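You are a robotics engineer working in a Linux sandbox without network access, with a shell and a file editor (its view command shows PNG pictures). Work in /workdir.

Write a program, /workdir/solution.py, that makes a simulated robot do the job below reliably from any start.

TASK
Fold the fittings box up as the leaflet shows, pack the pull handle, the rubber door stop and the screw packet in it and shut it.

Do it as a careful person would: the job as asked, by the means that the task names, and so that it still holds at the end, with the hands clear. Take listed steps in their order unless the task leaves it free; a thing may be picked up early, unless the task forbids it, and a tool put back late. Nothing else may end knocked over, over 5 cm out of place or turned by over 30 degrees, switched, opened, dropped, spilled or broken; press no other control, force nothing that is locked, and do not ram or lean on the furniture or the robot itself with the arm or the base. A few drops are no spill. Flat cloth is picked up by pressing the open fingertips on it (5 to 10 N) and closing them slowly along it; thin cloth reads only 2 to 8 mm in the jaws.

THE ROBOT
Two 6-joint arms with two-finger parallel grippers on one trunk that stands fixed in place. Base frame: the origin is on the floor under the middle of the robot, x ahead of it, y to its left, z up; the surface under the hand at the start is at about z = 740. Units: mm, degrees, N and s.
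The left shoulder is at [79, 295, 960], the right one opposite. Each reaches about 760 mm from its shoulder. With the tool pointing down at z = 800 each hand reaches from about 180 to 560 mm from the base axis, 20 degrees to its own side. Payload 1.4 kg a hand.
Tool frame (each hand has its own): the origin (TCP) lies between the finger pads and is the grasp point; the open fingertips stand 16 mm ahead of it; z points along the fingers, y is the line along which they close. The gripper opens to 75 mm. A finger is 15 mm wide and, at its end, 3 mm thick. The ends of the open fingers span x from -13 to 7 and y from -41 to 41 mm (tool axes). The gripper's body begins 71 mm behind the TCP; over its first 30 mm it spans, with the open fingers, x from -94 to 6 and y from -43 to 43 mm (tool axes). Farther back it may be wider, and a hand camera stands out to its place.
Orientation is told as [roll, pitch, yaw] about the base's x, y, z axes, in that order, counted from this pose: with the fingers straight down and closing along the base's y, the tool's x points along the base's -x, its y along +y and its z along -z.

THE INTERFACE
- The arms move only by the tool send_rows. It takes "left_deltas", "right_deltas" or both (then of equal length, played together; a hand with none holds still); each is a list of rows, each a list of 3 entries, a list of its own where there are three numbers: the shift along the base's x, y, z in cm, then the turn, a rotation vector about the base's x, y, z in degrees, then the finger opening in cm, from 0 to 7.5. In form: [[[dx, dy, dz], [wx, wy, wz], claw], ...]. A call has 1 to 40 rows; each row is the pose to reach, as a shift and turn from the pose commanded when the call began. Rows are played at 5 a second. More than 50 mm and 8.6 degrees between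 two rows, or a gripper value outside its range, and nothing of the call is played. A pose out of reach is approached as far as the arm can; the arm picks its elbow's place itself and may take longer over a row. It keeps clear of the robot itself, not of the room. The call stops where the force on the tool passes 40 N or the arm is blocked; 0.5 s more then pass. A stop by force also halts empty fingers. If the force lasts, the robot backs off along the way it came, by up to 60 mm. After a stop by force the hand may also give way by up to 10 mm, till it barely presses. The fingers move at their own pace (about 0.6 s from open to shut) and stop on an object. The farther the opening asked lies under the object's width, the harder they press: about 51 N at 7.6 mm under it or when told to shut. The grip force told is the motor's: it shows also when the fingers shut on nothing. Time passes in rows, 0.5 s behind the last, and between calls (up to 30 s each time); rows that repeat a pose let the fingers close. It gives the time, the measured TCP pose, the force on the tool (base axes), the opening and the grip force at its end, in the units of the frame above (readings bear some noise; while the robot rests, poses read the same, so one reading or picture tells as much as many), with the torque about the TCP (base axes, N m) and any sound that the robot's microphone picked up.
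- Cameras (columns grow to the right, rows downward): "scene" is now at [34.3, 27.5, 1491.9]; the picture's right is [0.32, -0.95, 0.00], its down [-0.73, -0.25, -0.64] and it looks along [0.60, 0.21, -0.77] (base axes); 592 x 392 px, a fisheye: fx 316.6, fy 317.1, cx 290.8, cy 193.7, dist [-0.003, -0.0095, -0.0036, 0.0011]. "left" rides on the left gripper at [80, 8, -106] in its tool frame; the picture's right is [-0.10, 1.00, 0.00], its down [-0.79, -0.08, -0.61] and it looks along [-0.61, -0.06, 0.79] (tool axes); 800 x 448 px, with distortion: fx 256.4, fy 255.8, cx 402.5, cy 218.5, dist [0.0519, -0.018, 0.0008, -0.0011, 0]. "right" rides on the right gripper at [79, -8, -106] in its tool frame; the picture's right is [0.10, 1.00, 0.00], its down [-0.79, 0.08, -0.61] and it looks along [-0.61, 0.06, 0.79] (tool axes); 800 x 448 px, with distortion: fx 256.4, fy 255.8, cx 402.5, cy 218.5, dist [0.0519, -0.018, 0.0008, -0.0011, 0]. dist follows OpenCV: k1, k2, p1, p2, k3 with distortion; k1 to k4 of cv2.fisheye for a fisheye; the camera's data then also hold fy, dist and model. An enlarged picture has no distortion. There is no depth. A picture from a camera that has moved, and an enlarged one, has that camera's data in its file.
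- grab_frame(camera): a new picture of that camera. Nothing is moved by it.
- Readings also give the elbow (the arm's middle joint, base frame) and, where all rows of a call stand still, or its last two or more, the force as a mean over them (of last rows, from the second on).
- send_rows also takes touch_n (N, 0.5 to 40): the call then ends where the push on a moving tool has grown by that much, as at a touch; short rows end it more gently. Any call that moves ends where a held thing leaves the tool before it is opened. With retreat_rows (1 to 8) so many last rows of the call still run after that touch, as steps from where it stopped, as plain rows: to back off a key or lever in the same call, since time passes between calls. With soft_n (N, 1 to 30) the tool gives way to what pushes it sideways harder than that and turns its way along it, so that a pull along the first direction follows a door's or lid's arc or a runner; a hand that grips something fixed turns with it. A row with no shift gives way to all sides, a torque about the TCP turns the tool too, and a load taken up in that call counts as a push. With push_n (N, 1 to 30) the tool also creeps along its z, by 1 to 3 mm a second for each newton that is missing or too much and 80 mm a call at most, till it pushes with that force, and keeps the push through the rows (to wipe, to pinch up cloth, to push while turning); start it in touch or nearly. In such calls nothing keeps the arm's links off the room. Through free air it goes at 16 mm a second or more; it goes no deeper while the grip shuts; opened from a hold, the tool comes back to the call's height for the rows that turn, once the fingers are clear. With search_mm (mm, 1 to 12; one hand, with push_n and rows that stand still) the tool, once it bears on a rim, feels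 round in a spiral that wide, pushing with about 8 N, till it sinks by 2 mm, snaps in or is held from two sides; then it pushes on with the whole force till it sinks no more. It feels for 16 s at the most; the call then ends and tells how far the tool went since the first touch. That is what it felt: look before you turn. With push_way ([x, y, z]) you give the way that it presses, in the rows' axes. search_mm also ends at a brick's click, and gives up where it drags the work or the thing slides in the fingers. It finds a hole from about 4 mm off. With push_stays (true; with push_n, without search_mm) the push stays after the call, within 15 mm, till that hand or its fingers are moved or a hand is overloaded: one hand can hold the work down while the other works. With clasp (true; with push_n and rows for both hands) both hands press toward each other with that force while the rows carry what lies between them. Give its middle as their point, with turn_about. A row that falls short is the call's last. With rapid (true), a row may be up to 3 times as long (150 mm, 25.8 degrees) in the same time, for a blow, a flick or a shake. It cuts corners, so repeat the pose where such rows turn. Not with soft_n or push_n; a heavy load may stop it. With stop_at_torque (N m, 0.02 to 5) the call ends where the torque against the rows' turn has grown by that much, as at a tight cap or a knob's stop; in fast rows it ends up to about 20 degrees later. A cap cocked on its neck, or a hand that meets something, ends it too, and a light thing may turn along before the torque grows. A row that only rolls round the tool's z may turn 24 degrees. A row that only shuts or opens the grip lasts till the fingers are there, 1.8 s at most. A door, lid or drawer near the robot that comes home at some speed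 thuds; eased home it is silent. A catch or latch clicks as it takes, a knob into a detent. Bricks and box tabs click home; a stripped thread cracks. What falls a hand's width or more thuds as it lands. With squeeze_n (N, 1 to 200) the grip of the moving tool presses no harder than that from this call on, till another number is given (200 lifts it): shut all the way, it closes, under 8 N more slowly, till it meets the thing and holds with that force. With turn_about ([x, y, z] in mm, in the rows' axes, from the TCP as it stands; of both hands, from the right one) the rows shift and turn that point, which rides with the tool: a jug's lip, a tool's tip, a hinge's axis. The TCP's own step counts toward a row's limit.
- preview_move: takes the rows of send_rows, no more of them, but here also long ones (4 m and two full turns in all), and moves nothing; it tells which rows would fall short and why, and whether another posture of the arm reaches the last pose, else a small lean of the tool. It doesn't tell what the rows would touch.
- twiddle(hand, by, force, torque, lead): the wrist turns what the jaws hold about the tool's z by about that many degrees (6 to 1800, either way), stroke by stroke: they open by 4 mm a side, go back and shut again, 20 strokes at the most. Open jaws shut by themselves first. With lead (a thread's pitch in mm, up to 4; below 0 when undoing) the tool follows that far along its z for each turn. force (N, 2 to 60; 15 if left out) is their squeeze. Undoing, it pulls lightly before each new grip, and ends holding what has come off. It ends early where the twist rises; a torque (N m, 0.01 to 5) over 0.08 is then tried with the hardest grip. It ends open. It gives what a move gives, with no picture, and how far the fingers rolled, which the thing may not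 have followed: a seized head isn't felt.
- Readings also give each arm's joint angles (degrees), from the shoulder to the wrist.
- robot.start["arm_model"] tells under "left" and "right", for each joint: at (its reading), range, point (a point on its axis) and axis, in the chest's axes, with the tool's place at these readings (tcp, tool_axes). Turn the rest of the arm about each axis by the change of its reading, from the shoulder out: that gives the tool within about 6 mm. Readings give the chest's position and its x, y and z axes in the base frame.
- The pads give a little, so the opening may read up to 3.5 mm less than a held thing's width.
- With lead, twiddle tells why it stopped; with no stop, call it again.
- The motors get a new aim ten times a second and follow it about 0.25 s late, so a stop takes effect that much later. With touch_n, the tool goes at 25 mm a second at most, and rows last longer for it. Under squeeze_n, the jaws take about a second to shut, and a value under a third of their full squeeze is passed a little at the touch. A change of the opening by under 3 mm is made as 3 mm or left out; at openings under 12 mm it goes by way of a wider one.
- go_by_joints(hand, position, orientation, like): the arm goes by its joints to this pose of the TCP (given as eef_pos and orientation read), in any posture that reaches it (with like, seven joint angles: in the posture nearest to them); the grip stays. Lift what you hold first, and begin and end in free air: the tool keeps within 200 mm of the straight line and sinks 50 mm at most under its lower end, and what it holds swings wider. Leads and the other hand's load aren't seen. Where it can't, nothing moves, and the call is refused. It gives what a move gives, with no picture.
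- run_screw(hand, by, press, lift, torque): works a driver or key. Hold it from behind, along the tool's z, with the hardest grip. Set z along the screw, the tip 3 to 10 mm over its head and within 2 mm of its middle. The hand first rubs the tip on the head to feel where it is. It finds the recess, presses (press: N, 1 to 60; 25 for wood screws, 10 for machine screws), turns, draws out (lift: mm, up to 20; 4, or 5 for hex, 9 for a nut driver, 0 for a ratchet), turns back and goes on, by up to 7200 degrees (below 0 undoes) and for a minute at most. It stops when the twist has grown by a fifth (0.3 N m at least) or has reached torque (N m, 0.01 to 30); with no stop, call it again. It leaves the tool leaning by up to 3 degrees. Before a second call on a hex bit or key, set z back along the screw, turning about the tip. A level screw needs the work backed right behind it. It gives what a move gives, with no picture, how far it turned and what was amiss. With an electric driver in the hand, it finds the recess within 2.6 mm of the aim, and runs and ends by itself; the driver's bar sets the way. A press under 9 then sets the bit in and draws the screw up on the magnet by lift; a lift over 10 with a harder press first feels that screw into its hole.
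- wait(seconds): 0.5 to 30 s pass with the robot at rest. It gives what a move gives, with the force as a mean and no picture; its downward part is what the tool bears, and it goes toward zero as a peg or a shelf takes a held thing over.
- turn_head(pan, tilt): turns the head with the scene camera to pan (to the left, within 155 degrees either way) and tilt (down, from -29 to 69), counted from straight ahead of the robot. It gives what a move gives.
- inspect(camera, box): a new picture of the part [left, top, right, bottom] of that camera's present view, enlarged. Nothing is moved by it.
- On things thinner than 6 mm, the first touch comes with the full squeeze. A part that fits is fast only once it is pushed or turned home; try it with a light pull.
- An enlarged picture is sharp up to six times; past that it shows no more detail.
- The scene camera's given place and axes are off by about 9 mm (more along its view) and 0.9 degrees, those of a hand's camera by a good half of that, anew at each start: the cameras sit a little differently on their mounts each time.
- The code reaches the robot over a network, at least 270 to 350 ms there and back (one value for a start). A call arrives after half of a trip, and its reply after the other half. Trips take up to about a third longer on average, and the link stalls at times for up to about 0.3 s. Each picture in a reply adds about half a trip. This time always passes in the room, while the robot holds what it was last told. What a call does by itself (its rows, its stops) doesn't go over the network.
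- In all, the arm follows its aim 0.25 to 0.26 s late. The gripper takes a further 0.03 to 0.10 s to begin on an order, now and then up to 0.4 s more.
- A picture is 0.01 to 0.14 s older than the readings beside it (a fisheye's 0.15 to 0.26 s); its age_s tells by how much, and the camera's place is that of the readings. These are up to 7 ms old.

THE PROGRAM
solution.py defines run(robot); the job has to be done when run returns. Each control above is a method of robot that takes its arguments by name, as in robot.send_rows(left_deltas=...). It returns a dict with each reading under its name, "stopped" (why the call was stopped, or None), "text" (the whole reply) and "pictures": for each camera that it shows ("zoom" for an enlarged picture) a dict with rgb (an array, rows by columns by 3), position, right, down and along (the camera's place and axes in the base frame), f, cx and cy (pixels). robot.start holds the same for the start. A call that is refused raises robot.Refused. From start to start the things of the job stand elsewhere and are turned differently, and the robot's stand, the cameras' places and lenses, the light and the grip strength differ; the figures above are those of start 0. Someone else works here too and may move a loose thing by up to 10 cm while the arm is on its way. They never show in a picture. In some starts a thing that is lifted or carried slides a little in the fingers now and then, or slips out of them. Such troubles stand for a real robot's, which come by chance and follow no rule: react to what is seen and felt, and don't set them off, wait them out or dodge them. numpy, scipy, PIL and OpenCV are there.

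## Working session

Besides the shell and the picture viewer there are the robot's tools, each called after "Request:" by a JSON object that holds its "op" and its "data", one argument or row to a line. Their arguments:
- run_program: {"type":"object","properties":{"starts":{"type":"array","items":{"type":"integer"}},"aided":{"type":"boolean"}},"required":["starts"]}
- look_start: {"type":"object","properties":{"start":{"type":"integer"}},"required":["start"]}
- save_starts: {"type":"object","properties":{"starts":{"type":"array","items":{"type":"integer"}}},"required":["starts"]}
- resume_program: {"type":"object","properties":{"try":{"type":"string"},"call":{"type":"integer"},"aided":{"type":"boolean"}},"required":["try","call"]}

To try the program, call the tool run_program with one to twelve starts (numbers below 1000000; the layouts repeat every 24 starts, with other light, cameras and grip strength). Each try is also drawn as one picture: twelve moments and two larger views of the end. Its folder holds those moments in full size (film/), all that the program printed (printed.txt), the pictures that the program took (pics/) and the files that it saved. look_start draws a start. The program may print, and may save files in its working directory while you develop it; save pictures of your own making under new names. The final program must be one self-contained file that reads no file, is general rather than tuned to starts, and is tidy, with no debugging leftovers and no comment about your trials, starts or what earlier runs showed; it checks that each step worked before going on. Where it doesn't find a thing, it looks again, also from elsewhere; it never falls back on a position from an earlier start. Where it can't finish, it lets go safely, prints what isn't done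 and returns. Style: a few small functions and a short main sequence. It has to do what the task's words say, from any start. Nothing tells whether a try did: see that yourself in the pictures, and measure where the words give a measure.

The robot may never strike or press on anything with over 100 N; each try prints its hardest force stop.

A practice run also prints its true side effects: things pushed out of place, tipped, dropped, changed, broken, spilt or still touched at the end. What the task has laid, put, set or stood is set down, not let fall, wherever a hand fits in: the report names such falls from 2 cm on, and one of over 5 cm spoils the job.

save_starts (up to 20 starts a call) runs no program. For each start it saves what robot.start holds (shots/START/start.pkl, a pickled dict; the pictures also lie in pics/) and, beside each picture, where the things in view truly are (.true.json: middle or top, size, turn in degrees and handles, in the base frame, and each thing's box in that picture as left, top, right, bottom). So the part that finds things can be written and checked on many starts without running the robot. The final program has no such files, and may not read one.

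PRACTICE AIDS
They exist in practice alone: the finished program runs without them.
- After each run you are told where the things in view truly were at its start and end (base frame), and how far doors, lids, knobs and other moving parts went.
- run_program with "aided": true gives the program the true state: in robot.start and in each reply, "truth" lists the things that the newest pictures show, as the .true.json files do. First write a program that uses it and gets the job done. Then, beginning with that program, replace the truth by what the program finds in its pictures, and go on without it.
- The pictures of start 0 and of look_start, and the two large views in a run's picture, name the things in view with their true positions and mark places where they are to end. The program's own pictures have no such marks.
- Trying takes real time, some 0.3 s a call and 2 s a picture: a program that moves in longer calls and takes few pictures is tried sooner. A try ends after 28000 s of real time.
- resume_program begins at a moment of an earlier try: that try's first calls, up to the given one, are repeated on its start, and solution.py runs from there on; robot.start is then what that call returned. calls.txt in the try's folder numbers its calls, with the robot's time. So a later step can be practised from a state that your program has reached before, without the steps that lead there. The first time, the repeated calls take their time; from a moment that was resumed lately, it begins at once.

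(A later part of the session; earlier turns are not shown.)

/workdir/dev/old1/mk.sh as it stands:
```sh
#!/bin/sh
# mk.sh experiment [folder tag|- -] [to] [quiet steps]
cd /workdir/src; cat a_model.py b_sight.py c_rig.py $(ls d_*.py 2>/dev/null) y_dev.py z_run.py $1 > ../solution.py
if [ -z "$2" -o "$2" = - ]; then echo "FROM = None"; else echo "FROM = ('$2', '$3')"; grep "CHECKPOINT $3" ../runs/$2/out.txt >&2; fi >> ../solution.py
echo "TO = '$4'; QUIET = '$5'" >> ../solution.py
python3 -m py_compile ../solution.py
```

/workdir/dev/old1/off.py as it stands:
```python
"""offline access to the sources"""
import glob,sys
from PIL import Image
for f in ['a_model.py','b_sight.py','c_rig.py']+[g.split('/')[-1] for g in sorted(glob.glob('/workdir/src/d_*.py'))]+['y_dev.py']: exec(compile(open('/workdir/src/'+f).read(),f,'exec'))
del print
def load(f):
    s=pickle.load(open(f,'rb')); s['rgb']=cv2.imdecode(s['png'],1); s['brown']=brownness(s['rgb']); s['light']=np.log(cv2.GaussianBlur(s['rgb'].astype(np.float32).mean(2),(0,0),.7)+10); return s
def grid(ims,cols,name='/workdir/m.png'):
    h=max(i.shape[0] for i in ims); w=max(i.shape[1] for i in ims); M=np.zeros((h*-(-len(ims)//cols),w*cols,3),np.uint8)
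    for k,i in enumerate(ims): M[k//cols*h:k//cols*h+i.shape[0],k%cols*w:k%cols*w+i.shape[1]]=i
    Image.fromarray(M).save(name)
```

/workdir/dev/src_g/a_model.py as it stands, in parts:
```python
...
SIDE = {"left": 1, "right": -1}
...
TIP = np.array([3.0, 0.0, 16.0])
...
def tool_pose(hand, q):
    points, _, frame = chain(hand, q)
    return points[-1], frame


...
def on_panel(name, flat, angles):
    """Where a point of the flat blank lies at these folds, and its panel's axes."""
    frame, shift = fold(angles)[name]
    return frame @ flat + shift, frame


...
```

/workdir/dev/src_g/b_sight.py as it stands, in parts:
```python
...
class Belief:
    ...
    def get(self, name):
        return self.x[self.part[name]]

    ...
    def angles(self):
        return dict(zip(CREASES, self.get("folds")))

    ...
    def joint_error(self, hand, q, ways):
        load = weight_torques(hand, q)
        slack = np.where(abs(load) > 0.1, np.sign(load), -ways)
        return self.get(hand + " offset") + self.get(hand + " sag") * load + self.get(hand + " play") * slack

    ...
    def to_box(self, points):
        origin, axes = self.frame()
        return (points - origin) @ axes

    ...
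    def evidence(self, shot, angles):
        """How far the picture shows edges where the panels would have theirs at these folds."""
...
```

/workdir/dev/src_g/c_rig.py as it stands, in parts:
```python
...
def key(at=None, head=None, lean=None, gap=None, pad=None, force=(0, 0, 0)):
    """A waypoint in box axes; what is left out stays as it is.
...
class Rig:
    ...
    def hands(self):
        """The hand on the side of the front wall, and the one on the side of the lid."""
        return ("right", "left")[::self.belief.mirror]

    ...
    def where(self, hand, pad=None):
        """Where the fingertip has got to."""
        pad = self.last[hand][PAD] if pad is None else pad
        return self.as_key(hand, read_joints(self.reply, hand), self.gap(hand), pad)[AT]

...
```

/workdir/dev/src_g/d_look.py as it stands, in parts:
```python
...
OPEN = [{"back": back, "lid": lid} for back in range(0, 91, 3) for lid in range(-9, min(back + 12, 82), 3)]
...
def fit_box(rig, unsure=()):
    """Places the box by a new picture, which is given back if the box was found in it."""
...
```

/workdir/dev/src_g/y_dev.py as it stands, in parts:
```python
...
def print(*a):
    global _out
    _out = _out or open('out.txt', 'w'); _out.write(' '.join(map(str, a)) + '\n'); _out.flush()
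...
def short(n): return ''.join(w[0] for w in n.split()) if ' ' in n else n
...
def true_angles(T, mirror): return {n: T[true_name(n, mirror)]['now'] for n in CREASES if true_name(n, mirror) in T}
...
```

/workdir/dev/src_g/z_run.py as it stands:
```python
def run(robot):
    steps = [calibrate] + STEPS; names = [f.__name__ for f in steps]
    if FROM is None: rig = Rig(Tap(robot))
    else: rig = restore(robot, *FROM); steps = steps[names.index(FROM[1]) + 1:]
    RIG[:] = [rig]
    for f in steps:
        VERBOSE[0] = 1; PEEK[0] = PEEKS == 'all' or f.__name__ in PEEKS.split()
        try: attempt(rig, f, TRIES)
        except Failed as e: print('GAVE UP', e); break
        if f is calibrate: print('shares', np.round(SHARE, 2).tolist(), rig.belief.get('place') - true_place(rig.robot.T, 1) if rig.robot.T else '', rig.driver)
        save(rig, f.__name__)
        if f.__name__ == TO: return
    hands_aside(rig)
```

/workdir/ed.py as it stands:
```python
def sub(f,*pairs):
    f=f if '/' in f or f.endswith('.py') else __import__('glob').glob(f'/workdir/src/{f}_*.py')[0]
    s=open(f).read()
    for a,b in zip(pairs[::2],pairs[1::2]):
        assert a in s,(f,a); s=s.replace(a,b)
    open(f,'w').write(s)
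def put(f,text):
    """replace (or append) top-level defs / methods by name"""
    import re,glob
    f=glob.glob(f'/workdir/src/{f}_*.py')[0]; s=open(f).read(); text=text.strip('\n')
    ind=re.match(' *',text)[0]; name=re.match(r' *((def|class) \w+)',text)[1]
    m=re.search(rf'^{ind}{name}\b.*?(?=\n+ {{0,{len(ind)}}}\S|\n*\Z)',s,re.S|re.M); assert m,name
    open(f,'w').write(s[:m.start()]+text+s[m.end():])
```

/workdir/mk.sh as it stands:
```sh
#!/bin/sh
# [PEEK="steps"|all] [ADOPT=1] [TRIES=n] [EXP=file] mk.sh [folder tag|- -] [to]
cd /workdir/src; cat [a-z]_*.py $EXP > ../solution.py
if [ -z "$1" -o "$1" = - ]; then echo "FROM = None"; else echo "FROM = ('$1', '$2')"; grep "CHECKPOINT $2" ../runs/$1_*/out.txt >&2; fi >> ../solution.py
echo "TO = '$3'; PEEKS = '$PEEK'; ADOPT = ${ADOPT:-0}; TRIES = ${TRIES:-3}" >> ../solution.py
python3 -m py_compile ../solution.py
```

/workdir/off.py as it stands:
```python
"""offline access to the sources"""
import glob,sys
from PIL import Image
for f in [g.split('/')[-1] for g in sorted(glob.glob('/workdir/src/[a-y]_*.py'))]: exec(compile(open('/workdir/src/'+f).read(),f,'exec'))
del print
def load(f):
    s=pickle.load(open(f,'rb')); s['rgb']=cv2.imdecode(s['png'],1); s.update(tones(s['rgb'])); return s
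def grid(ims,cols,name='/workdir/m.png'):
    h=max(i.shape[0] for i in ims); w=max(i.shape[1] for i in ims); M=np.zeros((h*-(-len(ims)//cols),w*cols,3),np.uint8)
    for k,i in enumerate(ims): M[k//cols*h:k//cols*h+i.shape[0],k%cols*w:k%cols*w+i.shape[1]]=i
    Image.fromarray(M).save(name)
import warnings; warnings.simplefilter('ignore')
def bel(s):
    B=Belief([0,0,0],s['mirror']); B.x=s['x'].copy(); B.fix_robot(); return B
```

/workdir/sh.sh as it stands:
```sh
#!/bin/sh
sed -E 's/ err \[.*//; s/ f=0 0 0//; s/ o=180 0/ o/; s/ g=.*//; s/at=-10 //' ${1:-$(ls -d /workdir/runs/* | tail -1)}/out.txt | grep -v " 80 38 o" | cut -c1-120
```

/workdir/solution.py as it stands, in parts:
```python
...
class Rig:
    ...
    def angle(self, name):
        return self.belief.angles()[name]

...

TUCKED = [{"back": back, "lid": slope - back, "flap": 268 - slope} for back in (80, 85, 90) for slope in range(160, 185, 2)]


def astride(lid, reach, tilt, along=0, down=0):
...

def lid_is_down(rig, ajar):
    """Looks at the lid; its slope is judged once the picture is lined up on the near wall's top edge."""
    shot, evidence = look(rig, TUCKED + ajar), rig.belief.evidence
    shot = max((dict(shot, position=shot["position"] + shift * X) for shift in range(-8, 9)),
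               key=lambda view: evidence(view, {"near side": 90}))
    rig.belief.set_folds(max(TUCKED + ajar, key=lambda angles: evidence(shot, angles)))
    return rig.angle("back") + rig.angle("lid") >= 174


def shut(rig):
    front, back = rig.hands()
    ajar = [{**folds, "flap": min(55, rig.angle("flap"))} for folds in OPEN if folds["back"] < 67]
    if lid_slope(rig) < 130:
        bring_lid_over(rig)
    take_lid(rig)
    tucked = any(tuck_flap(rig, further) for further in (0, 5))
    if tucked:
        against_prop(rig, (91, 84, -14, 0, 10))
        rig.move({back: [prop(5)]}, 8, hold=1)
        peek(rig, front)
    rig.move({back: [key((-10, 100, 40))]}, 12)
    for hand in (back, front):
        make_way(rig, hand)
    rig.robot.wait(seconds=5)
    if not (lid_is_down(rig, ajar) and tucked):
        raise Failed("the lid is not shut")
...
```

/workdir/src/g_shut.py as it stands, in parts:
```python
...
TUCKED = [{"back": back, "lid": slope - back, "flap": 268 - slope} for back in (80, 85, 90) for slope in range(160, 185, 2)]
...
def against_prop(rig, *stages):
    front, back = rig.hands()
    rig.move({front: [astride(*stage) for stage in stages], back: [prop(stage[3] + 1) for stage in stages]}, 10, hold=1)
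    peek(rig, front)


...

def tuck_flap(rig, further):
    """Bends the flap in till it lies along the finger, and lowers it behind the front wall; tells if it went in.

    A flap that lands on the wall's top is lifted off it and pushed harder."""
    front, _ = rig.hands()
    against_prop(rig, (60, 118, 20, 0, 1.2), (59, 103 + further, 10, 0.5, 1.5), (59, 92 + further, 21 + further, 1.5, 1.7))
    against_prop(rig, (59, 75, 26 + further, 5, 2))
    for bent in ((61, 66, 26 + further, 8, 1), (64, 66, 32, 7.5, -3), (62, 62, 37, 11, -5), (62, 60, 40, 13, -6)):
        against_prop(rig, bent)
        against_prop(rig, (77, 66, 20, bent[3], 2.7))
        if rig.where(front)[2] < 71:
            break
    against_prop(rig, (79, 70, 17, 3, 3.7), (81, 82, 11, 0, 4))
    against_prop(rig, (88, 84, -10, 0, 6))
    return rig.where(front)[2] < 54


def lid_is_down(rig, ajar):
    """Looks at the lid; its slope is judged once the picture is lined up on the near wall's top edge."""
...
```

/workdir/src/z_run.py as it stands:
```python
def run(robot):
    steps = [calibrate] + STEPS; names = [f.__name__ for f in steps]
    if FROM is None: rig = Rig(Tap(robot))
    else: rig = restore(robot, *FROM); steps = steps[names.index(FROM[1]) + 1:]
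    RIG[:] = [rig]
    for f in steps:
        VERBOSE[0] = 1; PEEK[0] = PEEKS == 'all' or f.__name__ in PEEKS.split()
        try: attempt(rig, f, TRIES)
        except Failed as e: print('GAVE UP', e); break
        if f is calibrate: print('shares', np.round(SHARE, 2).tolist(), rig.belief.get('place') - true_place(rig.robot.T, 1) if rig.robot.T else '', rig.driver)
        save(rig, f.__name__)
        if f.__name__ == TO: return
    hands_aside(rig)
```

```bash
cd /workdir; ./sh.sh runs/123_start311; grep -n "against_prop" src/g_shut.py
```

```text
343 r at=0 -60 63 o=92 0 48 d=-2 1 0 F=-1 1 -2
344 r at=0 -60 52 o=92 0 48 d=-5 -1 -3 f=0 0 -12 F=3 -1 -14
   T 345 front=89 top=88 inner=91 back=40 fs=89 fbe=89 fw=91 ns=89 nbe=88 nw=90 x=396 y=-85 | saw  fit 1.00
346 l at=-65 300 65 o -52 d=-1 0 -1 F=0 0 -2
347 l 7 99 o -52 d=-2 -1 -2 f=0 0 -2 F=-2 -2 -4
   T 348 back=90 lid=58 flap=52 nbe=90 
349 r at=-30 -105 70 o=92 0 40 d=0 0 1 F=-3 1 3
350 r -22 143 o 20 d=0 0 1 F=5 2 -1
351 r -28 114 o 15 d=-2 -6 -4 f=0 -1 -1 F=0 -1 -2
352 l 100 38 o -60 d=-2 0 -1 F=1 0 -3
   T 354 nfe=90 
355 r -1 100 o -10 d=0 -4 -1 f=0 0 -2 F=-4 -3 -1
   T 356 flap=55 
357 r 14 91 o -5 d=-1 -2 -2 f=0 3 -4 F=-3 0 -1
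   T 358 back=89 lid=62 flap=88 
359 r 20 85 o -3 d=-1 5 0 f=0 7 -5 F=-1 3 -3
   T 360 lid=64 flap=114 
361 r 13 68 o 7 d=-2 3 -1 f=0 7 -4 F=-3 2 -2
   T 362 lid=77 flap=112 
363 r -4 66 o 2 d=1 6 0 f=0 -1 -4 F=4 -1 -2
   T 364 back=90 lid=74 flap=108 x=398 y=-90 
365 r -7 56 o -12 d=1 19 17 f=0 0 -6 F=4 3 -14
   T 366 back=85 
367 r -5 103 o -5 d=0 -1 -2 f=0 0 -2 F=-5 -3 -1
   T 368 back=83 lid=65 flap=64 y=-92 
369 r 14 91 o 0 d=-1 0 -8 f=0 3 -4 F=0 3 -3
   T 370 lid=68 flap=101 y=-90 
371 r 20 85 o 2 d=-3 3 -5 f=0 7 -5 F=0 4 -5
   T 372 lid=70 flap=118 
373 r 13 68 o 7 d=-2 6 1 f=0 7 -4 F=-4 2 -3
   T 374 back=86 lid=77 flap=116 fw=89 y=-88 
375 r -4 66 o 2 d=0 9 3 f=0 -1 -4 F=5 0 -4
   T 376 back=90 lid=70 flap=114 x=400 y=-92 
377 r -7 56 o -12 d=0 23 20 f=0 0 -6 F=4 3 -13
   T 378 back=84 lid=69 
379 l 100 40 o -60 d=1 0 2 F=-3 0 2
380 l at=0 335 115 o 0 d=0 1 2 F=1 1 1
381 r at=0 -205 115 o 0 d=1 -1 1 F=3 -2 2
   T 383 back=47 lid=41 flap=68 y=-118 yaw=-2 | saw back=90(47) lid=84(41) flap=94(68) fit 0.90
FAILED 383 the lid is not shut 
GAVE UP the lid is not shut
DRIVER 384 send_rows [484, 570, 899, -90, 0]
384 l at=-200 580 250 o=182 0 0 d=-2 3 -1 F=1 3 2
384 r at=-168 -359 250 o=182 0 0 d=-2 0 0 F=2 -3 3
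19:def against_prop(rig, *stages):
60:    against_prop(rig, (60, 118, 20, 0, 1.2), (59, 103 + further, 10, 0.5, 1.5), (59, 92 + further, 21 + further, 1.5, 1.7))
61:    against_prop(rig, (59, 75, 26 + further, 5, 2))
63:        against_prop(rig, bent)
64:        against_prop(rig, (77, 66, 20, bent[3], 2.7))
67:    against_prop(rig, (79, 70, 17, 3, 3.7), (81, 82, 11, 0, 4))
68:    against_prop(rig, (88, 84, -10, 0, 6))
89:        against_prop(rig, (91, 84, -14, 0, 10))
```

```bash
cd /workdir && cat > /tmp/v.py <<'E'
import sys; sys.path.insert(0,'/workdir')
from off import *
ims=[]
for n in (360,362,364,366,374,376,378):
    s=load(f'runs/123_start311/shots/{n}.pkl'); T=s['T']
    A=true_angles(T,s['mirror']); print(n,' '.join(f'{short(k)}={v:.1f}' for k,v in A.items()), T.get('fittings box',{}).get('centre'),T.get('fittings box',{}).get('tilt'))
    B=bel(s); q,w=s['joints']['right']
    for h in SIDE:
        q,w=s['joints'][h]; tcp,fr=tool_pose(h,q+B.joint_error(h,q,w)); g=s['gaps'][h]/2
        print('   ',h,[B.to_box(tcp+fr@(TIP+k*g*Y)).round() for k in (1,-1)],w, q.round())
    if n!=360: ims.append(s['rgb'])
grid(ims,2)
E
python3 /tmp/v.py
```

```text
360 front=89.4 top=88.4 inner=90.8 back=88.0 lid=63.8 flap=114.5 fbe=89.4 fw=90.7 ns=89.1 nbe=89.4 nw=89.5 [396.0, -85.0, 741.0] 0
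    left [array([-13.,  77.,  38.]), array([-13.,  77.,  38.])] [ 1.  -0.1 -0.4  1.   1.   1. ] [-21.  49. 108.  -7.  57. -37.]
    right [array([-11.,  25.,  85.]), array([-11., -50.,  88.])] [-0.9  0.2  1.  -1.  -1.  -1. ] [31. 39. 83. 57.  2. 32.]
362 front=89.4 top=88.4 inner=90.8 back=88.1 lid=77.2 flap=112.4 fbe=89.4 fw=90.7 ns=89.1 nbe=89.4 nw=89.5 [396.0, -85.0, 741.0] 0
    left [array([-12.,  76.,  39.]), array([-12.,  76.,  39.])] [ 1.  -0.1 -1.   1.  -0.  -1. ] [-21.  49. 108.  -6.  57. -37.]
    right [array([-12.,  16.,  67.]), array([-12., -58.,  57.])] [-1. -1.  1. -1. -1. -1.] [26. 36. 94. 44. -6. 27.]
364 front=89.4 top=88.4 inner=90.8 back=90.5 lid=73.7 flap=108.2 fbe=90.0 fw=90.7 ns=89.1 nbe=90.0 nw=89.5 [398.0, -90.0, 741.0] 0
    left [array([-12.,  80.,  37.]), array([-12.,  80.,  37.])] [ 1.  -0.1  1.  -0.1  0.2 -0.4] [-20.  49. 108.  -6.  57. -37.]
    right [array([-9.,  3., 66.]), array([ -9., -72.,  61.])] [-0.1  0.8 -1.   1.   1.  -1. ] [26. 36. 93. 47. -3. 27.]
366 front=89.4 top=88.4 inner=90.8 back=84.9 lid=72.5 flap=107.3 fbe=89.2 fw=90.6 ns=89.1 nbe=89.2 nw=89.5 [398.0, -90.0, 741.0] 0
    left [array([-10.,  78.,  40.]), array([-10.,  78.,  40.])] [ 1.   0.1 -0.9 -0.8  1.  -0.6] [-20.  49. 108.  -7.  57. -37.]
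    right [array([-9., 12., 72.]), array([ -9., -63.,  81.])] [ 1.  1. -1.  1.  1.  1.] [31. 41. 82. 59.  6. 32.]
374 front=89.4 top=88.4 inner=90.8 back=85.6 lid=76.6 flap=116.2 fbe=89.3 fw=89.1 ns=89.1 nbe=89.3 nw=89.1 [399.0, -88.0, 741.0] 0
    left [array([-12.,  75.,  39.]), array([-12.,  75.,  39.])] [ 1.   0.5 -0.5  1.   1.   1. ] [-21.  49. 108.  -7.  57. -37.]
    right [array([-12.,  19.,  69.]), array([-12., -55.,  59.])] [-1. -1.  1. -1. -1. -1.] [26. 36. 94. 45. -6. 28.]
376 front=89.4 top=88.4 inner=90.8 back=90.5 lid=70.2 flap=114.4 fbe=90.0 fw=89.1 ns=89.1 nbe=90.0 nw=89.1 [400.0, -92.0, 741.0] 0
    left [array([-9., 78., 39.]), array([-9., 78., 39.])] [ 1.   0.3 -1.   1.  -0.4 -0.5] [-20.  49. 108.  -7.  57. -37.]
    right [array([-10.,   5.,  69.]), array([-10., -70.,  63.])] [-0.1  0.8 -1.   1.   1.  -1. ] [26. 36. 93. 47. -3. 27.]
378 front=89.4 top=88.4 inner=90.8 back=84.1 lid=68.6 flap=115.9 fbe=89.1 fw=89.1 ns=89.1 nbe=89.1 nw=89.1 [400.0, -92.0, 741.0] 0
    left [array([-13.,  79.,  37.]), array([-13.,  79.,  37.])] [ 1.  -0.1  1.   1.  -0.  -0.7] [-20.  49. 108.  -6.  57. -37.]
    right [array([-10.,  16.,  76.]), array([ -9., -58.,  83.])] [ 1.  1. -1.  1.  1.  1.] [31. 41. 82. 59.  5. 32.]
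```

View /workdir/m.png

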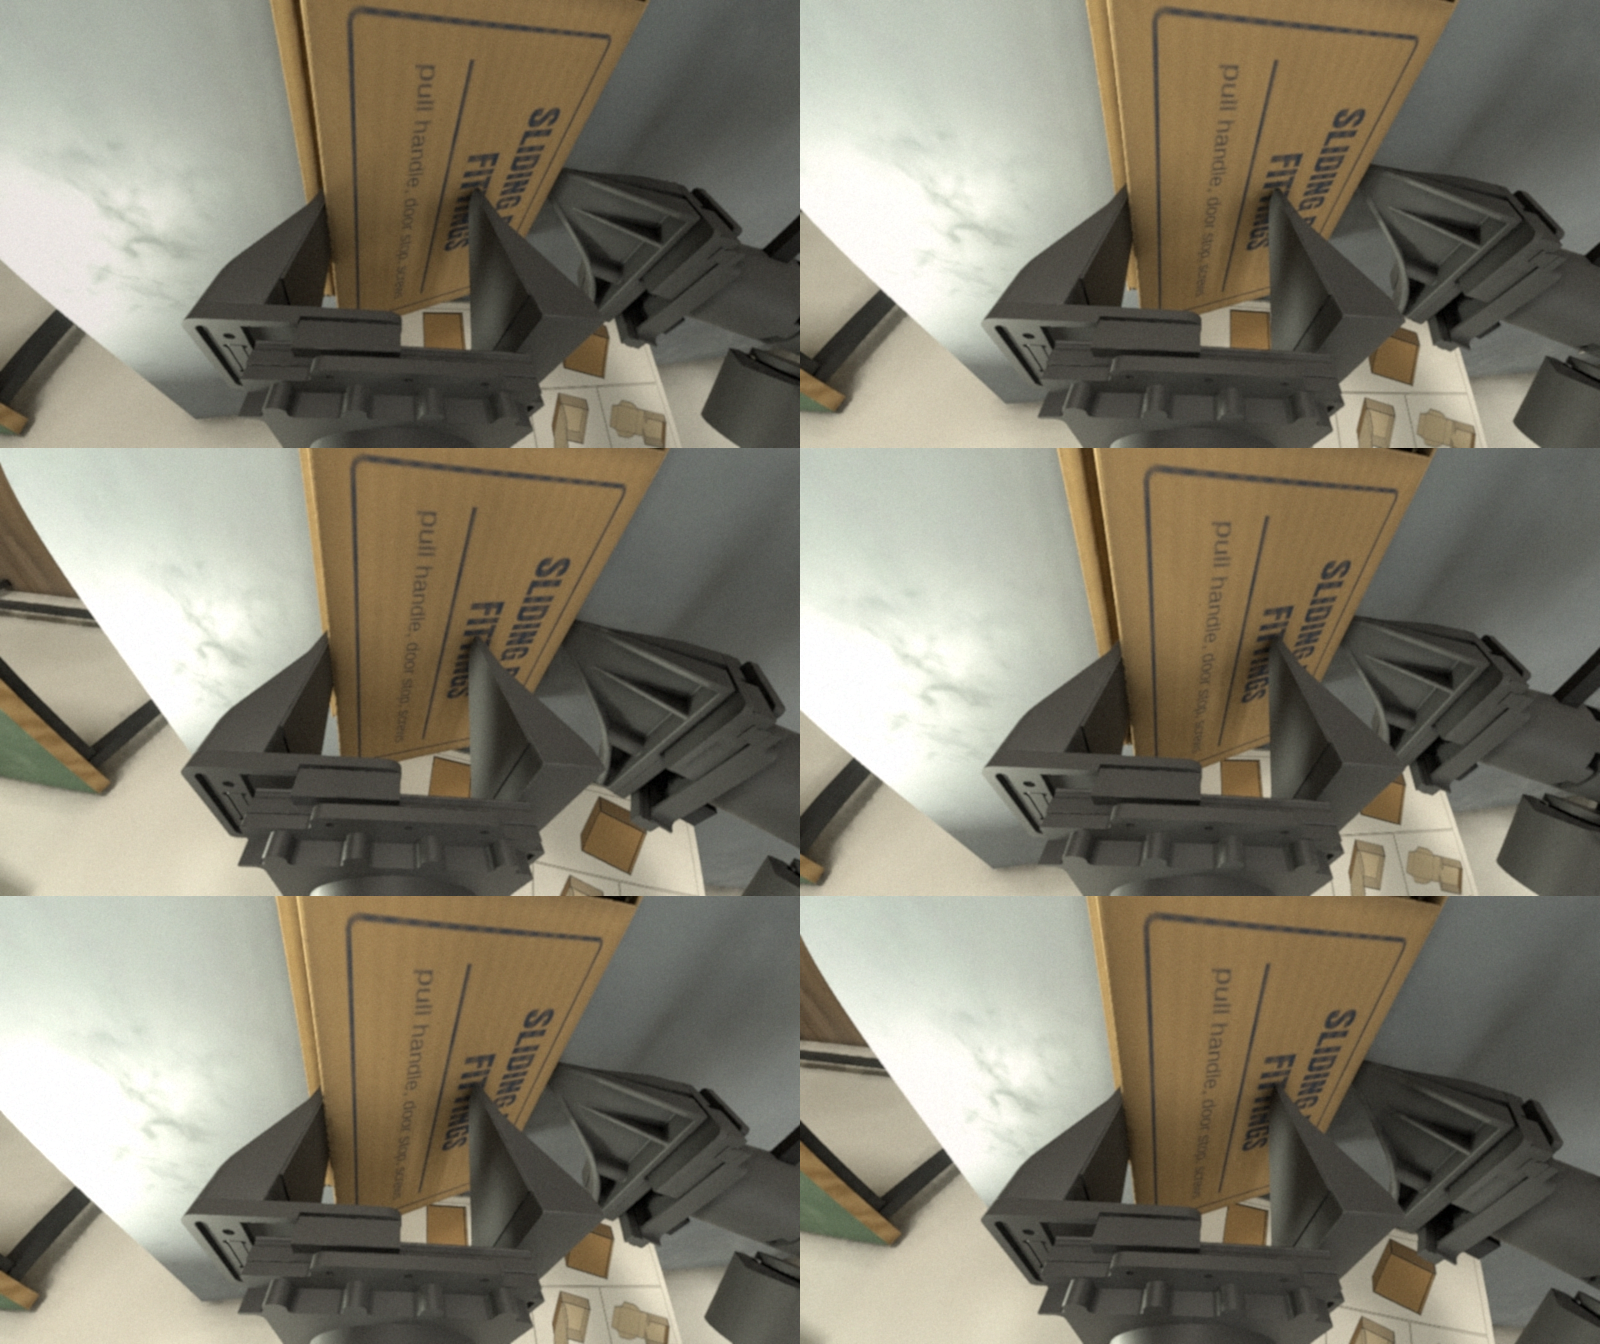

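```bash
cd /workdir && grep -n "squeeze" src/e_things.py && cat > /tmp/e.py <<'E'
import sys; sys.path.insert(0,'/workdir')
from ed import *
put('g','''
def astride(lid, reach, tilt, along=0, down=0, gap=74):
    """One finger on the lid, so far from its crease; the other lies beyond the lid's end, by tilt degrees lower."""
    at, frame = on_panel("lid", [-10, 125.6 + reach, -1], {"back": 90, "lid": lid})
    return key(at, 180, (0, lid + tilt - 90), gap, gap / 2, frame @ (0, -along, down))
''')
put('g','''
def tuck_flap(rig, further):
    """Bends the flap in till it lies along the finger, and lowers it behind the front wall; tells if it went in.

    A flap that lands on the wall's top is lifted off it and pushed harder. The jaws are narrowed for the bending,
    so that opening them frees the lid's end while the other finger stays where it is."""
    front, _ = rig.hands()
    against_prop(rig, (60, 118, 20, 0, 1.2), (59, 103 + further, 10, 0.5, 1.5), (59, 92 + further, 21 + further, 1.5, 1.7))
    against_prop(rig, (59, 80, 26 + further, 4, 2))
    for lid, reach, tilt, along, down in ((61, 83, 26 + further, 8, 1), (63, 79, 33, 9, -3), (62, 73, 39, 12, -5)):
        against_prop(rig, (lid, reach, tilt, along, down, 58))
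        against_prop(rig, (80, 83, 26, along, 2.5, 58))
        if rig.where(front)[2] < 72:
            break
    against_prop(rig, (80, 82, 14, 2, 3.5, 64), (82, 84, 4, 0, 4))
    against_prop(rig, (88, 84, -10, 0, 6))
    return rig.where(front)[2] < 54
''')
E
python3 /tmp/e.py; PEEK=shut TRIES=1 ./mk.sh 121 pack shut 2>/dev/null
```

```text
Traceback (most recent call last):
  File "/tmp/e.py", line 3, in <module>
    sub('g','against_prop(rig, (77, 66, 20, bent[3], 2.5))','against_prop(rig, (77, 66, 20, bent[3], 2.7))',
    ~~~^^^^^^^^^^^^^^^^^^^^^^^^^^^^^^^^^^^^^^^^^^^^^^^^^^^^^^^^^^^^^^^^^^^^^^^^^^^^^^^^^^^^^^^^^^^^^^^^^^^^^
  File "/workdir/ed.py", line 5, in sub
    assert a in s,(f,a); s=s.replace(a,b)
           ^^^^^^
AssertionError: ('/workdir/src/g_shut.py', 'against_prop(rig, (77, 66, 20, bent[3], 2.5))')
```

Request:
{"op": "resume_program", "data": {
  "try": "121_start311",
  "call": 342,
  "aided": true
}}

```text
start 311: the program ran to its end; ended at 1057 s after 33 calls; force stops 0; side effects: none; picture: runs/124_start311/film.png
truly, at the start (base frame, mm): fittings box middle [360.0, 29.0, 741.0], turned -26.0 degrees; pull handle middle [337.0, 464.0, 750.0], turned 37.0 degrees; fittings box inside top [360.0, 30.0, 743.0], turned -26.0 degrees; rubber door stop middle [631.0, 340.0, 750.0], turned -157.0 degrees; screw packet middle [528.0, -202.0, 750.0], turned 106.0 degrees; fittings box wall top middle [303.0, -88.0, 741.0], turned to -0.0 degrees (shut 90.0, open 0.0); fittings box front wall middle [315.0, -62.0, 741.0], turned to -0.0 degrees (shut 90.0, open 0.0); fittings box inner wall middle [291.0, -112.0, 741.0], turned to -0.0 degrees (shut 90.0, open 0.0); fittings box left front ear middle [201.0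, -8.0, 741.0], turned to -0.0 degrees (shut 90.0, open 0.0); fittings box left lid wing middle [343.0, 259.0, 741.0], turned to 0.0 degrees (shut 90.0, open 0.0); fittings box left back ear middle [290.0, 174.0, 741.0], turned to 0.0 degrees (shut 90.0, open 0.0); fittings box left side middle [246.0, 84.0, 741.0], turned to 0.0 degrees (shut 90.0, open 0.0); fittings box right front ear middle [428.0, -119.0, 741.0], turned to -0.0 degrees (shut 90.0, open 0.0); fittings box lid middle [446.0, 206.0, 741.0], turned to 0.0 degrees (shut 90.0, open 0.0); fittings box right side middle [473.0, -27.0, 741.0], turned to 0.0 degrees (shut 90.0, open 0.0); fittings box back wall middle [404.0, 120.0, 741.0], turned to -0.0 degrees (shut 90.0, open 0.0)
truly, at the end (base frame, mm): fittings box middle [398.0, -90.0, 741.0], turned -1.0 degrees; pull handle middle [387.0, -43.0, 753.0], turned -2.0 degrees; fittings box inside top [398.0, -88.0, 743.0], turned -1.0 degrees; rubber door stop middle [338.0, -97.0, 753.0], turned -174.0 degrees; screw packet middle [419.0, -106.0, 753.0], turned -1.0 degrees; fittings box wall top middle [397.0, -163.0, 791.0], turned to 88.4 degrees (shut 90.0, open 0.0); fittings box front wall middle [397.0, -167.0, 766.0], turned to 89.4 degrees (shut 90.0, open 0.0); fittings box inner wall middle [397.0, -159.0, 767.0], turned to 90.8 degrees (shut 90.0, open 0.0); fittings box lid flap middle [397.0, -156.0, 764.0], turned to 87.5 degrees (shut 90.0, open 0.0); fittings box lid middle [398.0, -85.0, 787.0], turned to 92.7 degrees (shut 90.0, open 0.0); fittings box right lid wing middle [495.0, -88.0, 768.0], turned to 89.8 degrees (shut 90.0, open 0.0); fittings box right side middle [499.0, -91.0, 766.0], turned to 89.5 degrees (shut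 90.0, open 0.0); fittings box left lid wing middle [300.0, -85.0, 768.0], turned to 88.9 degrees (shut 90.0, open 0.0); fittings box left side middle [296.0, -88.0, 766.0], turned to 89.5 degrees (shut 90.0, open 0.0); fittings box back wall middle [399.0, -13.0, 766.0], turned to 90.0 degrees (shut 90.0, open 0.0); fittings box left back ear middle [325.0, -15.0, 766.0], turned to 89.6 degrees (shut 90.0, open 0.0)
truly, parts that move: fittings box wall top turns from 90 (shut) to 0 (open) degrees: -0 at the start, -0 to 88.4 on the way, 88.4 at the end; fittings box front wall turns from 90 (shut) to 0 (open) degrees: -0 at the start, -0 to 89.4 on the way, 89.4 at the end; fittings box inner wall turns from 90 (shut) to 0 (open) degrees: -0 at the start, -0 to 90.8 on the way, 90.8 at the end; fittings box left front ear turns from 90 (shut) to 0 (open) degrees: -0 at the start, -0 to 89.6 on the way, 89.6 at the end; fittings box left lid wing turns from 90 (shut) to 0 (open) degrees: 0 at the start, 0 to 89.5 on the way, 88.9 at the end; fittings box left back ear turns from 90 (shut) to 0 (open) degrees: 0 at the start, 0 to 90 on the way, 89.6 at the end; fittings box left side turns from 90 (shut) to 0 (open) degrees: 0 at the start, 0 to 89.5 on the way, 89.5 at the end; fittings box right front ear turns from 90 (shut) to 0 (open) degrees: -0 at the start, -0 to -0 on the way, -0 at the end
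```

```bash
cd /workdir && ./sh.sh
```

```text
343 r at=0 -60 63 o=92 0 48 d=-2 1 0 F=-1 1 -2
344 r at=0 -60 52 o=92 0 48 d=-5 -1 -3 f=0 0 -12 F=3 -1 -14
   T 345 front=89 top=88 inner=91 back=40 fs=89 fbe=89 fw=91 ns=89 nbe=88 nw=90 x=396 y=-85 | saw  fit 0.99
346 l at=-65 300 65 o -52 d=0 0 -1 F=0 0 -2
347 l 7 99 o -52 d=-1 -1 -2 f=0 0 -2 F=-2 -2 -4
   T 348 back=90 lid=58 flap=52 nbe=90 
349 r at=-30 -105 70 o=92 0 40 d=0 0 1 F=-4 0 3
350 r -22 143 o 20 d=-1 0 0 F=5 2 -1
351 r -28 114 o 15 d=-3 -6 -5 f=0 -1 -1 F=1 -1 -2
352 l 100 38 o -60 d=-4 1 -3 F=1 0 -3
   T 354 lid=60 nfe=90 
355 r -1 100 o -10 d=0 -3 -1 f=0 0 -2 F=-4 -3 -1
   T 356 lid=58 flap=55 
357 r 14 91 o -5 d=-1 -3 -4 f=0 3 -4 F=-4 -1 -1
   T 358 back=87 lid=65 flap=84 
359 r 20 85 o -3 d=1 5 -2 f=0 7 -5 F=0 3 -3
   T 360 back=84 lid=69 flap=111 
361 r 13 68 o 7 d=-2 4 -2 f=0 7 -4 F=-4 4 -1
   T 362 lid=80 
363 r -4 66 o 2 d=0 4 0 f=0 -1 -4 F=5 0 -2
   T 364 back=90 lid=75 flap=99 x=398 y=-88 
365 r -7 56 o -12 d=-1 4 -7 f=0 0 -6 F=4 2 -4
   T 366 lid=90 flap=90 y=-90 
367 r -8 52 o -13 d=0 5 -6 f=0 0 -10 F=4 2 -8
   T 368 lid=92 flap=88 
   T 370  
371 l 100 40 o -60 d=0 0 0 F=-2 2 2
372 l at=0 335 115 o 0 d=0 1 1 F=2 0 2
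373 r at=0 -205 115 o 0 d=0 0 1 F=3 -1 1
   T 375  | saw back=90 lid=90 flap=88 fit 0.96
CHECKPOINT shut 375 t=1050
```

```bash
cd /workdir; grep -n "grasp(\|squeeze_n" src/*.py | cut -c1-150; cat > /tmp/e.py <<'E'
import sys; sys.path.insert(0,'/workdir')
from ed import *
put('g','''
def astride(lid, reach, tilt, along=0, down=0, gap=74):
    """One finger on the lid, so far from its crease; the other lies beyond the lid's end, by tilt degrees lower."""
    at, frame = on_panel("lid", [-10, 125.6 + reach, -1], {"back": 90, "lid": lid})
    return key(at, 180, (0, lid + tilt - 90), gap, gap / 2, frame @ (0, -along, down))
''')
put('g','''
def tuck_flap(rig, further):
    """Bends the flap in till it lies along the finger, and lowers it behind the front wall; tells if it went in.

    A flap that lands on the wall's top is lifted off it and pushed harder. The jaws are narrowed for the bending,
    so that opening them frees the lid's end while the other finger stays where it is."""
    front, _ = rig.hands()
    against_prop(rig, (60, 118, 20, 0, 1.2), (59, 103 + further, 10, 0.5, 1.5), (59, 92 + further, 21 + further, 1.5, 1.7))
    against_prop(rig, (59, 80, 26 + further, 4, 2))
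    for lid, reach, tilt, along, down in ((61, 83, 26 + further, 8, 1), (63, 79, 33, 9, -3), (62, 73, 39, 12, -5)):
        against_prop(rig, (lid, reach, tilt, along, down, 58))
        against_prop(rig, (80, 83, 26, along, 2.5, 58))
        if rig.where(front)[2] < 72:
            break
    against_prop(rig, (80, 82, 14, 2, 3.5, 64), (82, 84, 4, 0, 4))
    against_prop(rig, (88, 84, -10, 0, 6))
    return rig.where(front)[2] < 54
''')
E
python3 /tmp/e.py && PEEK=shut TRIES=1 ./mk.sh 121 pack shut 2>/dev/null; grep -n "3.5, 64" solution.py
```

```text
src/c_rig.py:188:    def grasp(self, hand, squeeze):
src/c_rig.py:190:        self.move({hand: [key(gap=0)]}, hold=7, squeeze_n=squeeze)
src/e_things.py:161:    rig.grasp(hand, 15)
src/f_fold.py:30:        rig.move({hand: [key(at), key(force=press), key(gap=0, force=press)]}, 10, hold=3, squeeze_n=19)
src/f_fold.py:137:    rig.move({hand: [key(over - u * (width / 2 - 4) * X, gap=width)]}, hold=3, squeeze_n=200)
src/f_fold.py:198:    rig.grasp(hand, 20)
src/f_fold.py:237:    rig.move({hand: [key(gap=0, pad=18, force=(0, -4, -2))]}, 8, hold=2, squeeze_n=200)
src/f_fold.py:251:    rig.move({hand: [key((u, v + 2, 21), lean=(0, -14), force=(0, -3, -8))]}, 12, hold=3, squeeze_n=24)
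src/f_fold.py:302:    rig.grasp(hand, 20)
1700:    against_prop(rig, (80, 82, 14, 2, 3.5, 64), (82, 84, 4, 0, 4))
```

Request:
{"op": "resume_program", "data": {
  "try": "121_start311",
  "call": 342,
  "aided": true
}}

```text
start 311: the program ran to its end; ended at 1059 s after 33 calls; force stops 0; side effects: none; picture: runs/125_start311/film.png
truly, at the start (base frame, mm): fittings box middle [360.0, 29.0, 741.0], turned -26.0 degrees; pull handle middle [337.0, 464.0, 750.0], turned 37.0 degrees; fittings box inside top [360.0, 30.0, 743.0], turned -26.0 degrees; rubber door stop middle [631.0, 340.0, 750.0], turned -157.0 degrees; screw packet middle [528.0, -202.0, 750.0], turned 106.0 degrees; fittings box wall top middle [303.0, -88.0, 741.0], turned to -0.0 degrees (shut 90.0, open 0.0); fittings box front wall middle [315.0, -62.0, 741.0], turned to -0.0 degrees (shut 90.0, open 0.0); fittings box inner wall middle [291.0, -112.0, 741.0], turned to -0.0 degrees (shut 90.0, open 0.0); fittings box left front ear middle [201.0, -8.0, 741.0], turned to -0.0 degrees (shut 90.0, open 0.0); fittings box left lid wing middle [343.0, 259.0, 741.0], turned to 0.0 degrees (shut 90.0, open 0.0); fittings box left back ear middle [290.0, 174.0, 741.0], turned to 0.0 degrees (shut 90.0, open 0.0); fittings box left side middle [246.0, 84.0, 741.0], turned to 0.0 degrees (shut 90.0, open 0.0); fittings box right front ear middle [428.0, -119.0, 741.0], turned to -0.0 degrees (shut 90.0, open 0.0); fittings box lid middle [446.0, 206.0, 741.0], turned to 0.0 degrees (shut 90.0, open 0.0); fittings box right side middle [473.0, -27.0, 741.0], turned to 0.0 degrees (shut 90.0, open 0.0); fittings box back wall middle [404.0, 120.0, 741.0], turned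 to -0.0 degrees (shut 90.0, open 0.0)
truly, at the end (base frame, mm): fittings box middle [397.0, -87.0, 741.0], turned -1.0 degrees; pull handle middle [387.0, -40.0, 753.0], turned -2.0 degrees; fittings box inside top [397.0, -85.0, 743.0], turned -1.0 degrees; rubber door stop middle [338.0, -95.0, 753.0], turned -174.0 degrees; screw packet middle [419.0, -104.0, 753.0], turned -1.0 degrees; fittings box wall top middle [396.0, -160.0, 791.0], turned to 88.4 degrees (shut 90.0, open 0.0); fittings box front wall middle [396.0, -164.0, 766.0], turned to 89.4 degrees (shut 90.0, open 0.0); fittings box inner wall middle [396.0, -157.0, 767.0], turned to 90.8 degrees (shut 90.0, open 0.0); fittings box lid flap middle [396.0, -153.0, 764.0], turned to 87.8 degrees (shut 90.0, open 0.0); fittings box lid middle [397.0, -82.0, 787.0], turned to 92.4 degrees (shut 90.0, open 0.0); fittings box right lid wing middle [494.0, -86.0, 768.0], turned to 90.6 degrees (shut 90.0, open 0.0); fittings box right side middle [499.0, -88.0, 766.0], turned to 89.5 degrees (shut 90.0, open 0.0); fittings box left lid wing middle [300.0, -83.0, 768.0], turned to 89.4 degrees (shut 90.0, open 0.0); fittings box left side middle [296.0, -85.0, 766.0], turned to 89.5 degrees (shut 90.0, open 0.0); fittings box back wall middle [398.0, -10.0, 766.0], turned to 90.2 degrees (shut 90.0, open 0.0); fittings box left back ear middle [324.0, -12.0, 766.0], turned to 89.7 degrees (shut 90.0, open 0.0)
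truly, parts that move: fittings box wall top turns from 90 (shut) to 0 (open) degrees: -0 at the start, -0 to 88.4 on the way, 88.4 at the end; fittings box front wall turns from 90 (shut) to 0 (open) degrees: -0 at the start, -0 to 89.4 on the way, 89.4 at the end; fittings box inner wall turns from 90 (shut) to 0 (open) degrees: -0 at the start, -0 to 90.8 on the way, 90.8 at the end; fittings box left front ear turns from 90 (shut) to 0 (open) degrees: -0 at the start, -0 to 89.6 on the way, 89.6 at the end; fittings box left lid wing turns from 90 (shut) to 0 (open) degrees: 0 at the start, 0 to 89.5 on the way, 89.4 at the end; fittings box left back ear turns from 90 (shut) to 0 (open) degrees: 0 at the start, 0 to 90 on the way, 89.7 at the end; fittings box left side turns from 90 (shut) to 0 (open) degrees: 0 at the start, 0 to 89.5 on the way, 89.5 at the end; fittings box right front ear turns from 90 (shut) to 0 (open) degrees: -0 at the start, -0 to -0 on the way, -0 at the end
```

```bash
cd /workdir && ./sh.sh
```

```text
343 r at=0 -60 63 o=92 0 48 d=-2 1 -1 F=-1 1 -2
344 r at=0 -60 52 o=92 0 48 d=-5 -1 -3 f=0 0 -12 F=3 -1 -14
   T 345 front=89 top=88 inner=91 back=40 fs=89 fbe=89 fw=91 ns=89 nbe=88 nw=90 x=396 y=-85 | saw  fit 1.00
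346 l at=-65 300 65 o -52 d=0 0 -1 F=0 0 -2
347 l 7 99 o -52 d=-3 -1 -2 f=0 0 -2 F=-1 -2 -4
   T 348 back=90 lid=58 flap=52 nbe=90 
349 r at=-30 -105 70 o=92 0 40 d=0 0 1 F=-3 1 3
350 r -22 143 o 20 d=0 1 0 F=4 2 0
351 r -28 114 o 15 d=-2 -5 -5 f=0 -1 -1 F=-1 -1 -1
352 l 100 38 o -60 d=-5 1 -4 F=1 1 -2
   T 354 lid=60 nfe=90 
355 r -1 100 o -10 d=0 -4 -1 f=0 0 -2 F=-4 -3 -1
   T 356 flap=54 
357 r 9 94 o -5 d=-1 -3 -3 f=0 2 -4 F=-3 -1 -1
   T 358 back=88 lid=63 flap=77 
359 r 5 93 o -3 d=-1 6 -3 f=0 7 -5 F=-4 1 -2
   T 360 flap=116 
361 r -5 67 o 16 d=-2 5 -3 f=0 7 -4 F=-4 2 0
   T 362 lid=83 
363 r -6 65 o -4 d=0 7 -3 f=0 -1 -4 F=5 2 -2
   T 364 flap=93 y=-87 
365 r -7 56 o -12 d=-1 5 -7 f=0 0 -6 F=4 2 -3
   T 366 back=90 lid=91 flap=90 
367 r -8 52 o -13 d=0 6 -6 f=0 0 -10 F=3 2 -8
   T 368 lid=92 
   T 370  
371 l 100 40 o -60 d=1 -1 0 F=-2 1 3
372 l at=0 335 115 o 0 d=0 1 1 F=1 1 1
373 r at=0 -205 115 o 0 d=1 -1 3 F=4 -1 1
   T 375 flap=88 | saw back=90 lid=92 flap=86 fit 0.96
CHECKPOINT shut 375 t=1052
```

```bash
cd /workdir && cat > sh2.py <<'E'
from off import *
import types
def last_looks(d):
    f=open(d+'/looks.pkl','rb'); o=[]
    try:
        while 1:
            n,c=pickle.load(f)
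            if c and c[0][0]==TUCKED[0]: o.append(n)
    except EOFError: pass
    return o
def judge(s,brink,flaps):
    B=bel(s); B.brink=brink; rig=types.SimpleNamespace(belief=B,shoot=lambda *a:s,angle=lambda n:B.angles()[n])
    sh=fit_box(rig,['back','lid','flap'])
    sh=max((dict(sh,position=sh['position']+k*X) for k in range(-8,9)),key=lambda v:B.evidence(v,{'near side':90}))
    T=max((B.evidence(sh,a),a['back'],a['lid']) for a in TUCKED)
    return [np.array(T).astype(int)]+[np.array(max((B.evidence(sh,{**a,'flap':fl}),a['back'],a['lid']) for a in OPEN if a['back']<67)).astype(int) for fl in flaps]
def one(a):
    d,n=a; s=load(f'{d}/shots/{n:03d}.pkl'); A=true_angles(s['T'],s['mirror'])
    br=pickle.load(open(f"/workdir/runs/121_{d.split('_')[1]}/ck_pack.pkl" if not os.path.exists(d+'/ck_pack.pkl') else d+'/ck_pack.pkl','rb'))[1].get('brink',0)
    return d[5:],n,{k:round(A[k]) for k in('back','lid','flap') if k in A},*judge(s,br,(52,60,67,74))
if __name__=='__main__':
    from multiprocessing import Pool
    J=[(d,n) for r in sys.argv[1:] for d in sorted(glob.glob(f'runs/{r}_*')) for n in last_looks(d)]
    for r in Pool(4).map(one,J): print(*r)
E
nproc; time python3 sh2.py 121 122 123
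```

```text
2
121_start304 373 {'lid': 95, 'flap': 85} [55 85 97] [10 63 45] [10 63 45] [ 9 63 45] [10 63 45]
121_start305 327 {'back': 88, 'lid': 94, 'flap': 85} [53 90 90] [-2 66 42] [-2 66 42] [-1 66 42] [-2 66 75]
121_start306 369 {'lid': 95, 'flap': 85} [50 85 95] [-5 66 42] [-7 66 42] [-7 66 42] [-6 66 42]
121_start307 380 {'back': 88, 'lid': 95, 'flap': 85} [51 85 95] [ 4 66 75] [ 3 66 75] [ 5 66 75] [ 5 66 75]
121_start308 366 {'back': 88, 'lid': 95, 'flap': 85} [52 90 88] [ 0 66 75] [ 0 66 75] [ 1 66 75] [ 1 66 75]
121_start309 348 {'lid': 92, 'flap': 88} [55 90 90] [ 0 66 42] [ 2 66 42] [ 2 66 42] [ 2 66 75]
121_start310 402 {'lid': 93, 'flap': 87} [53 90 90] [ 8 54 60] [ 6 54 60] [ 8 54 60] [ 4 57 54]
121_start311 369 {'back': 47, 'lid': 42, 'flap': 67} [43 90 88] [52 45 45] [57 42 48] [70 51 36] [67 51 36]
121_start311 398 {'back': 48, 'lid': 47, 'flap': 68} [26 90 88] [66 45 51] [69 45 51] [72 51 42] [76 48 45]
121_start311 427 {'back': 48, 'lid': 47, 'flap': 69} [28 90 88] [65 45 51] [72 45 51] [68 51 42] [75 51 42]
121_start311 456 {'back': 48, 'lid': 47, 'flap': 70} [27 90 88] [64 45 51] [73 45 51] [68 45 51] [74 51 42]
121_start313 392 {'back': 88, 'lid': 95, 'flap': 85} [55 90 94] [-6 51 60] [-5 51 60] [-4 51 60] [-6 66 72]
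121_start315 415 {'lid': 42, 'flap': 67} [36 90 88] [54 45 45] [71 42 48] [67 51 36] [73 51 36]
121_start315 446 {'lid': 93, 'flap': 87} [52 90 88] [-2 63 48] [-2 63 48] [-3 63 48] [-1 63 48]
121_start316 355 {'flap': 86} [56 90 94] [ 1 66 42] [ 2 63 45] [ 1 63 45] [ 3 63 45]
121_start317 382 {'lid': 95, 'flap': 85} [52 85 93] [-1 54 57] [ 0 54 57] [ 0 54 57] [ 0 66 75]
122_start311 383 {'back': 47, 'lid': 43, 'flap': 68} [42 90 88] [46 45 45] [64 45 45] [62 45 45] [66 54 33]
123_start311 383 {'back': 47, 'lid': 41, 'flap': 68} [43 90 88] [42 45 42] [66 48 39] [69 48 39] [64 54 30]
real	0m58.588s
user	1m45.292s
sys	0m0.541s
```

```bash
cd /workdir; cat > /tmp/e.py <<'E'
import sys; sys.path.insert(0,'/workdir')
from ed import *
sub('g','''for slope in range(160, 185, 2)]
''','''for slope in range(160, 185, 2)]
AJAR = [{**folds, "flap": 68} for folds in OPEN if folds["back"] < 67]
''','def lid_is_down(rig, ajar):','def lid_is_down(rig):','TUCKED + ajar','TUCKED + AJAR',
'''    ajar = [{**folds, "flap": min(55, rig.angle("flap"))} for folds in OPEN if folds["back"] < 67]
''','','lid_is_down(rig, ajar)','lid_is_down(rig)')
E
python3 /tmp/e.py && PEEK=fold_front TRIES=1 ./mk.sh 121 fold_front_ears fold_front 2>&1 | grep -E "310|315|304|313|316"; grep -n "ajar\|AJAR" src/*.py; grep -n "def tuck_flap" -A16 solution.py | head -5
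```

```text
../runs/121_start304/out.txt:CHECKPOINT fold_front_ears 141 t=386
../runs/121_start310/out.txt:CHECKPOINT fold_front_ears 154 t=417
../runs/121_start313/out.txt:CHECKPOINT fold_front_ears 163 t=437
../runs/121_start315/out.txt:CHECKPOINT fold_front_ears 167 t=454
../runs/121_start316/out.txt:CHECKPOINT fold_front_ears 143 t=380
src/g_shut.py:6:AJAR = [{**folds, "flap": 68} for folds in OPEN if folds["back"] < 67]
src/g_shut.py:76:    shot, evidence = look(rig, TUCKED + AJAR), rig.belief.evidence
src/g_shut.py:79:    rig.belief.set_folds(max(TUCKED + AJAR, key=lambda angles: evidence(shot, angles)))
1688:def tuck_flap(rig, further):
1689-    """Bends the flap in till it lies along the finger, and lowers it behind the front wall; tells if it went in.
1690-
1691-    A flap that lands on the wall's top is lifted off it and pushed harder. The jaws are narrowed for the bending,
1692-    so that opening them frees the lid's end while the other finger stays where it is."""
```

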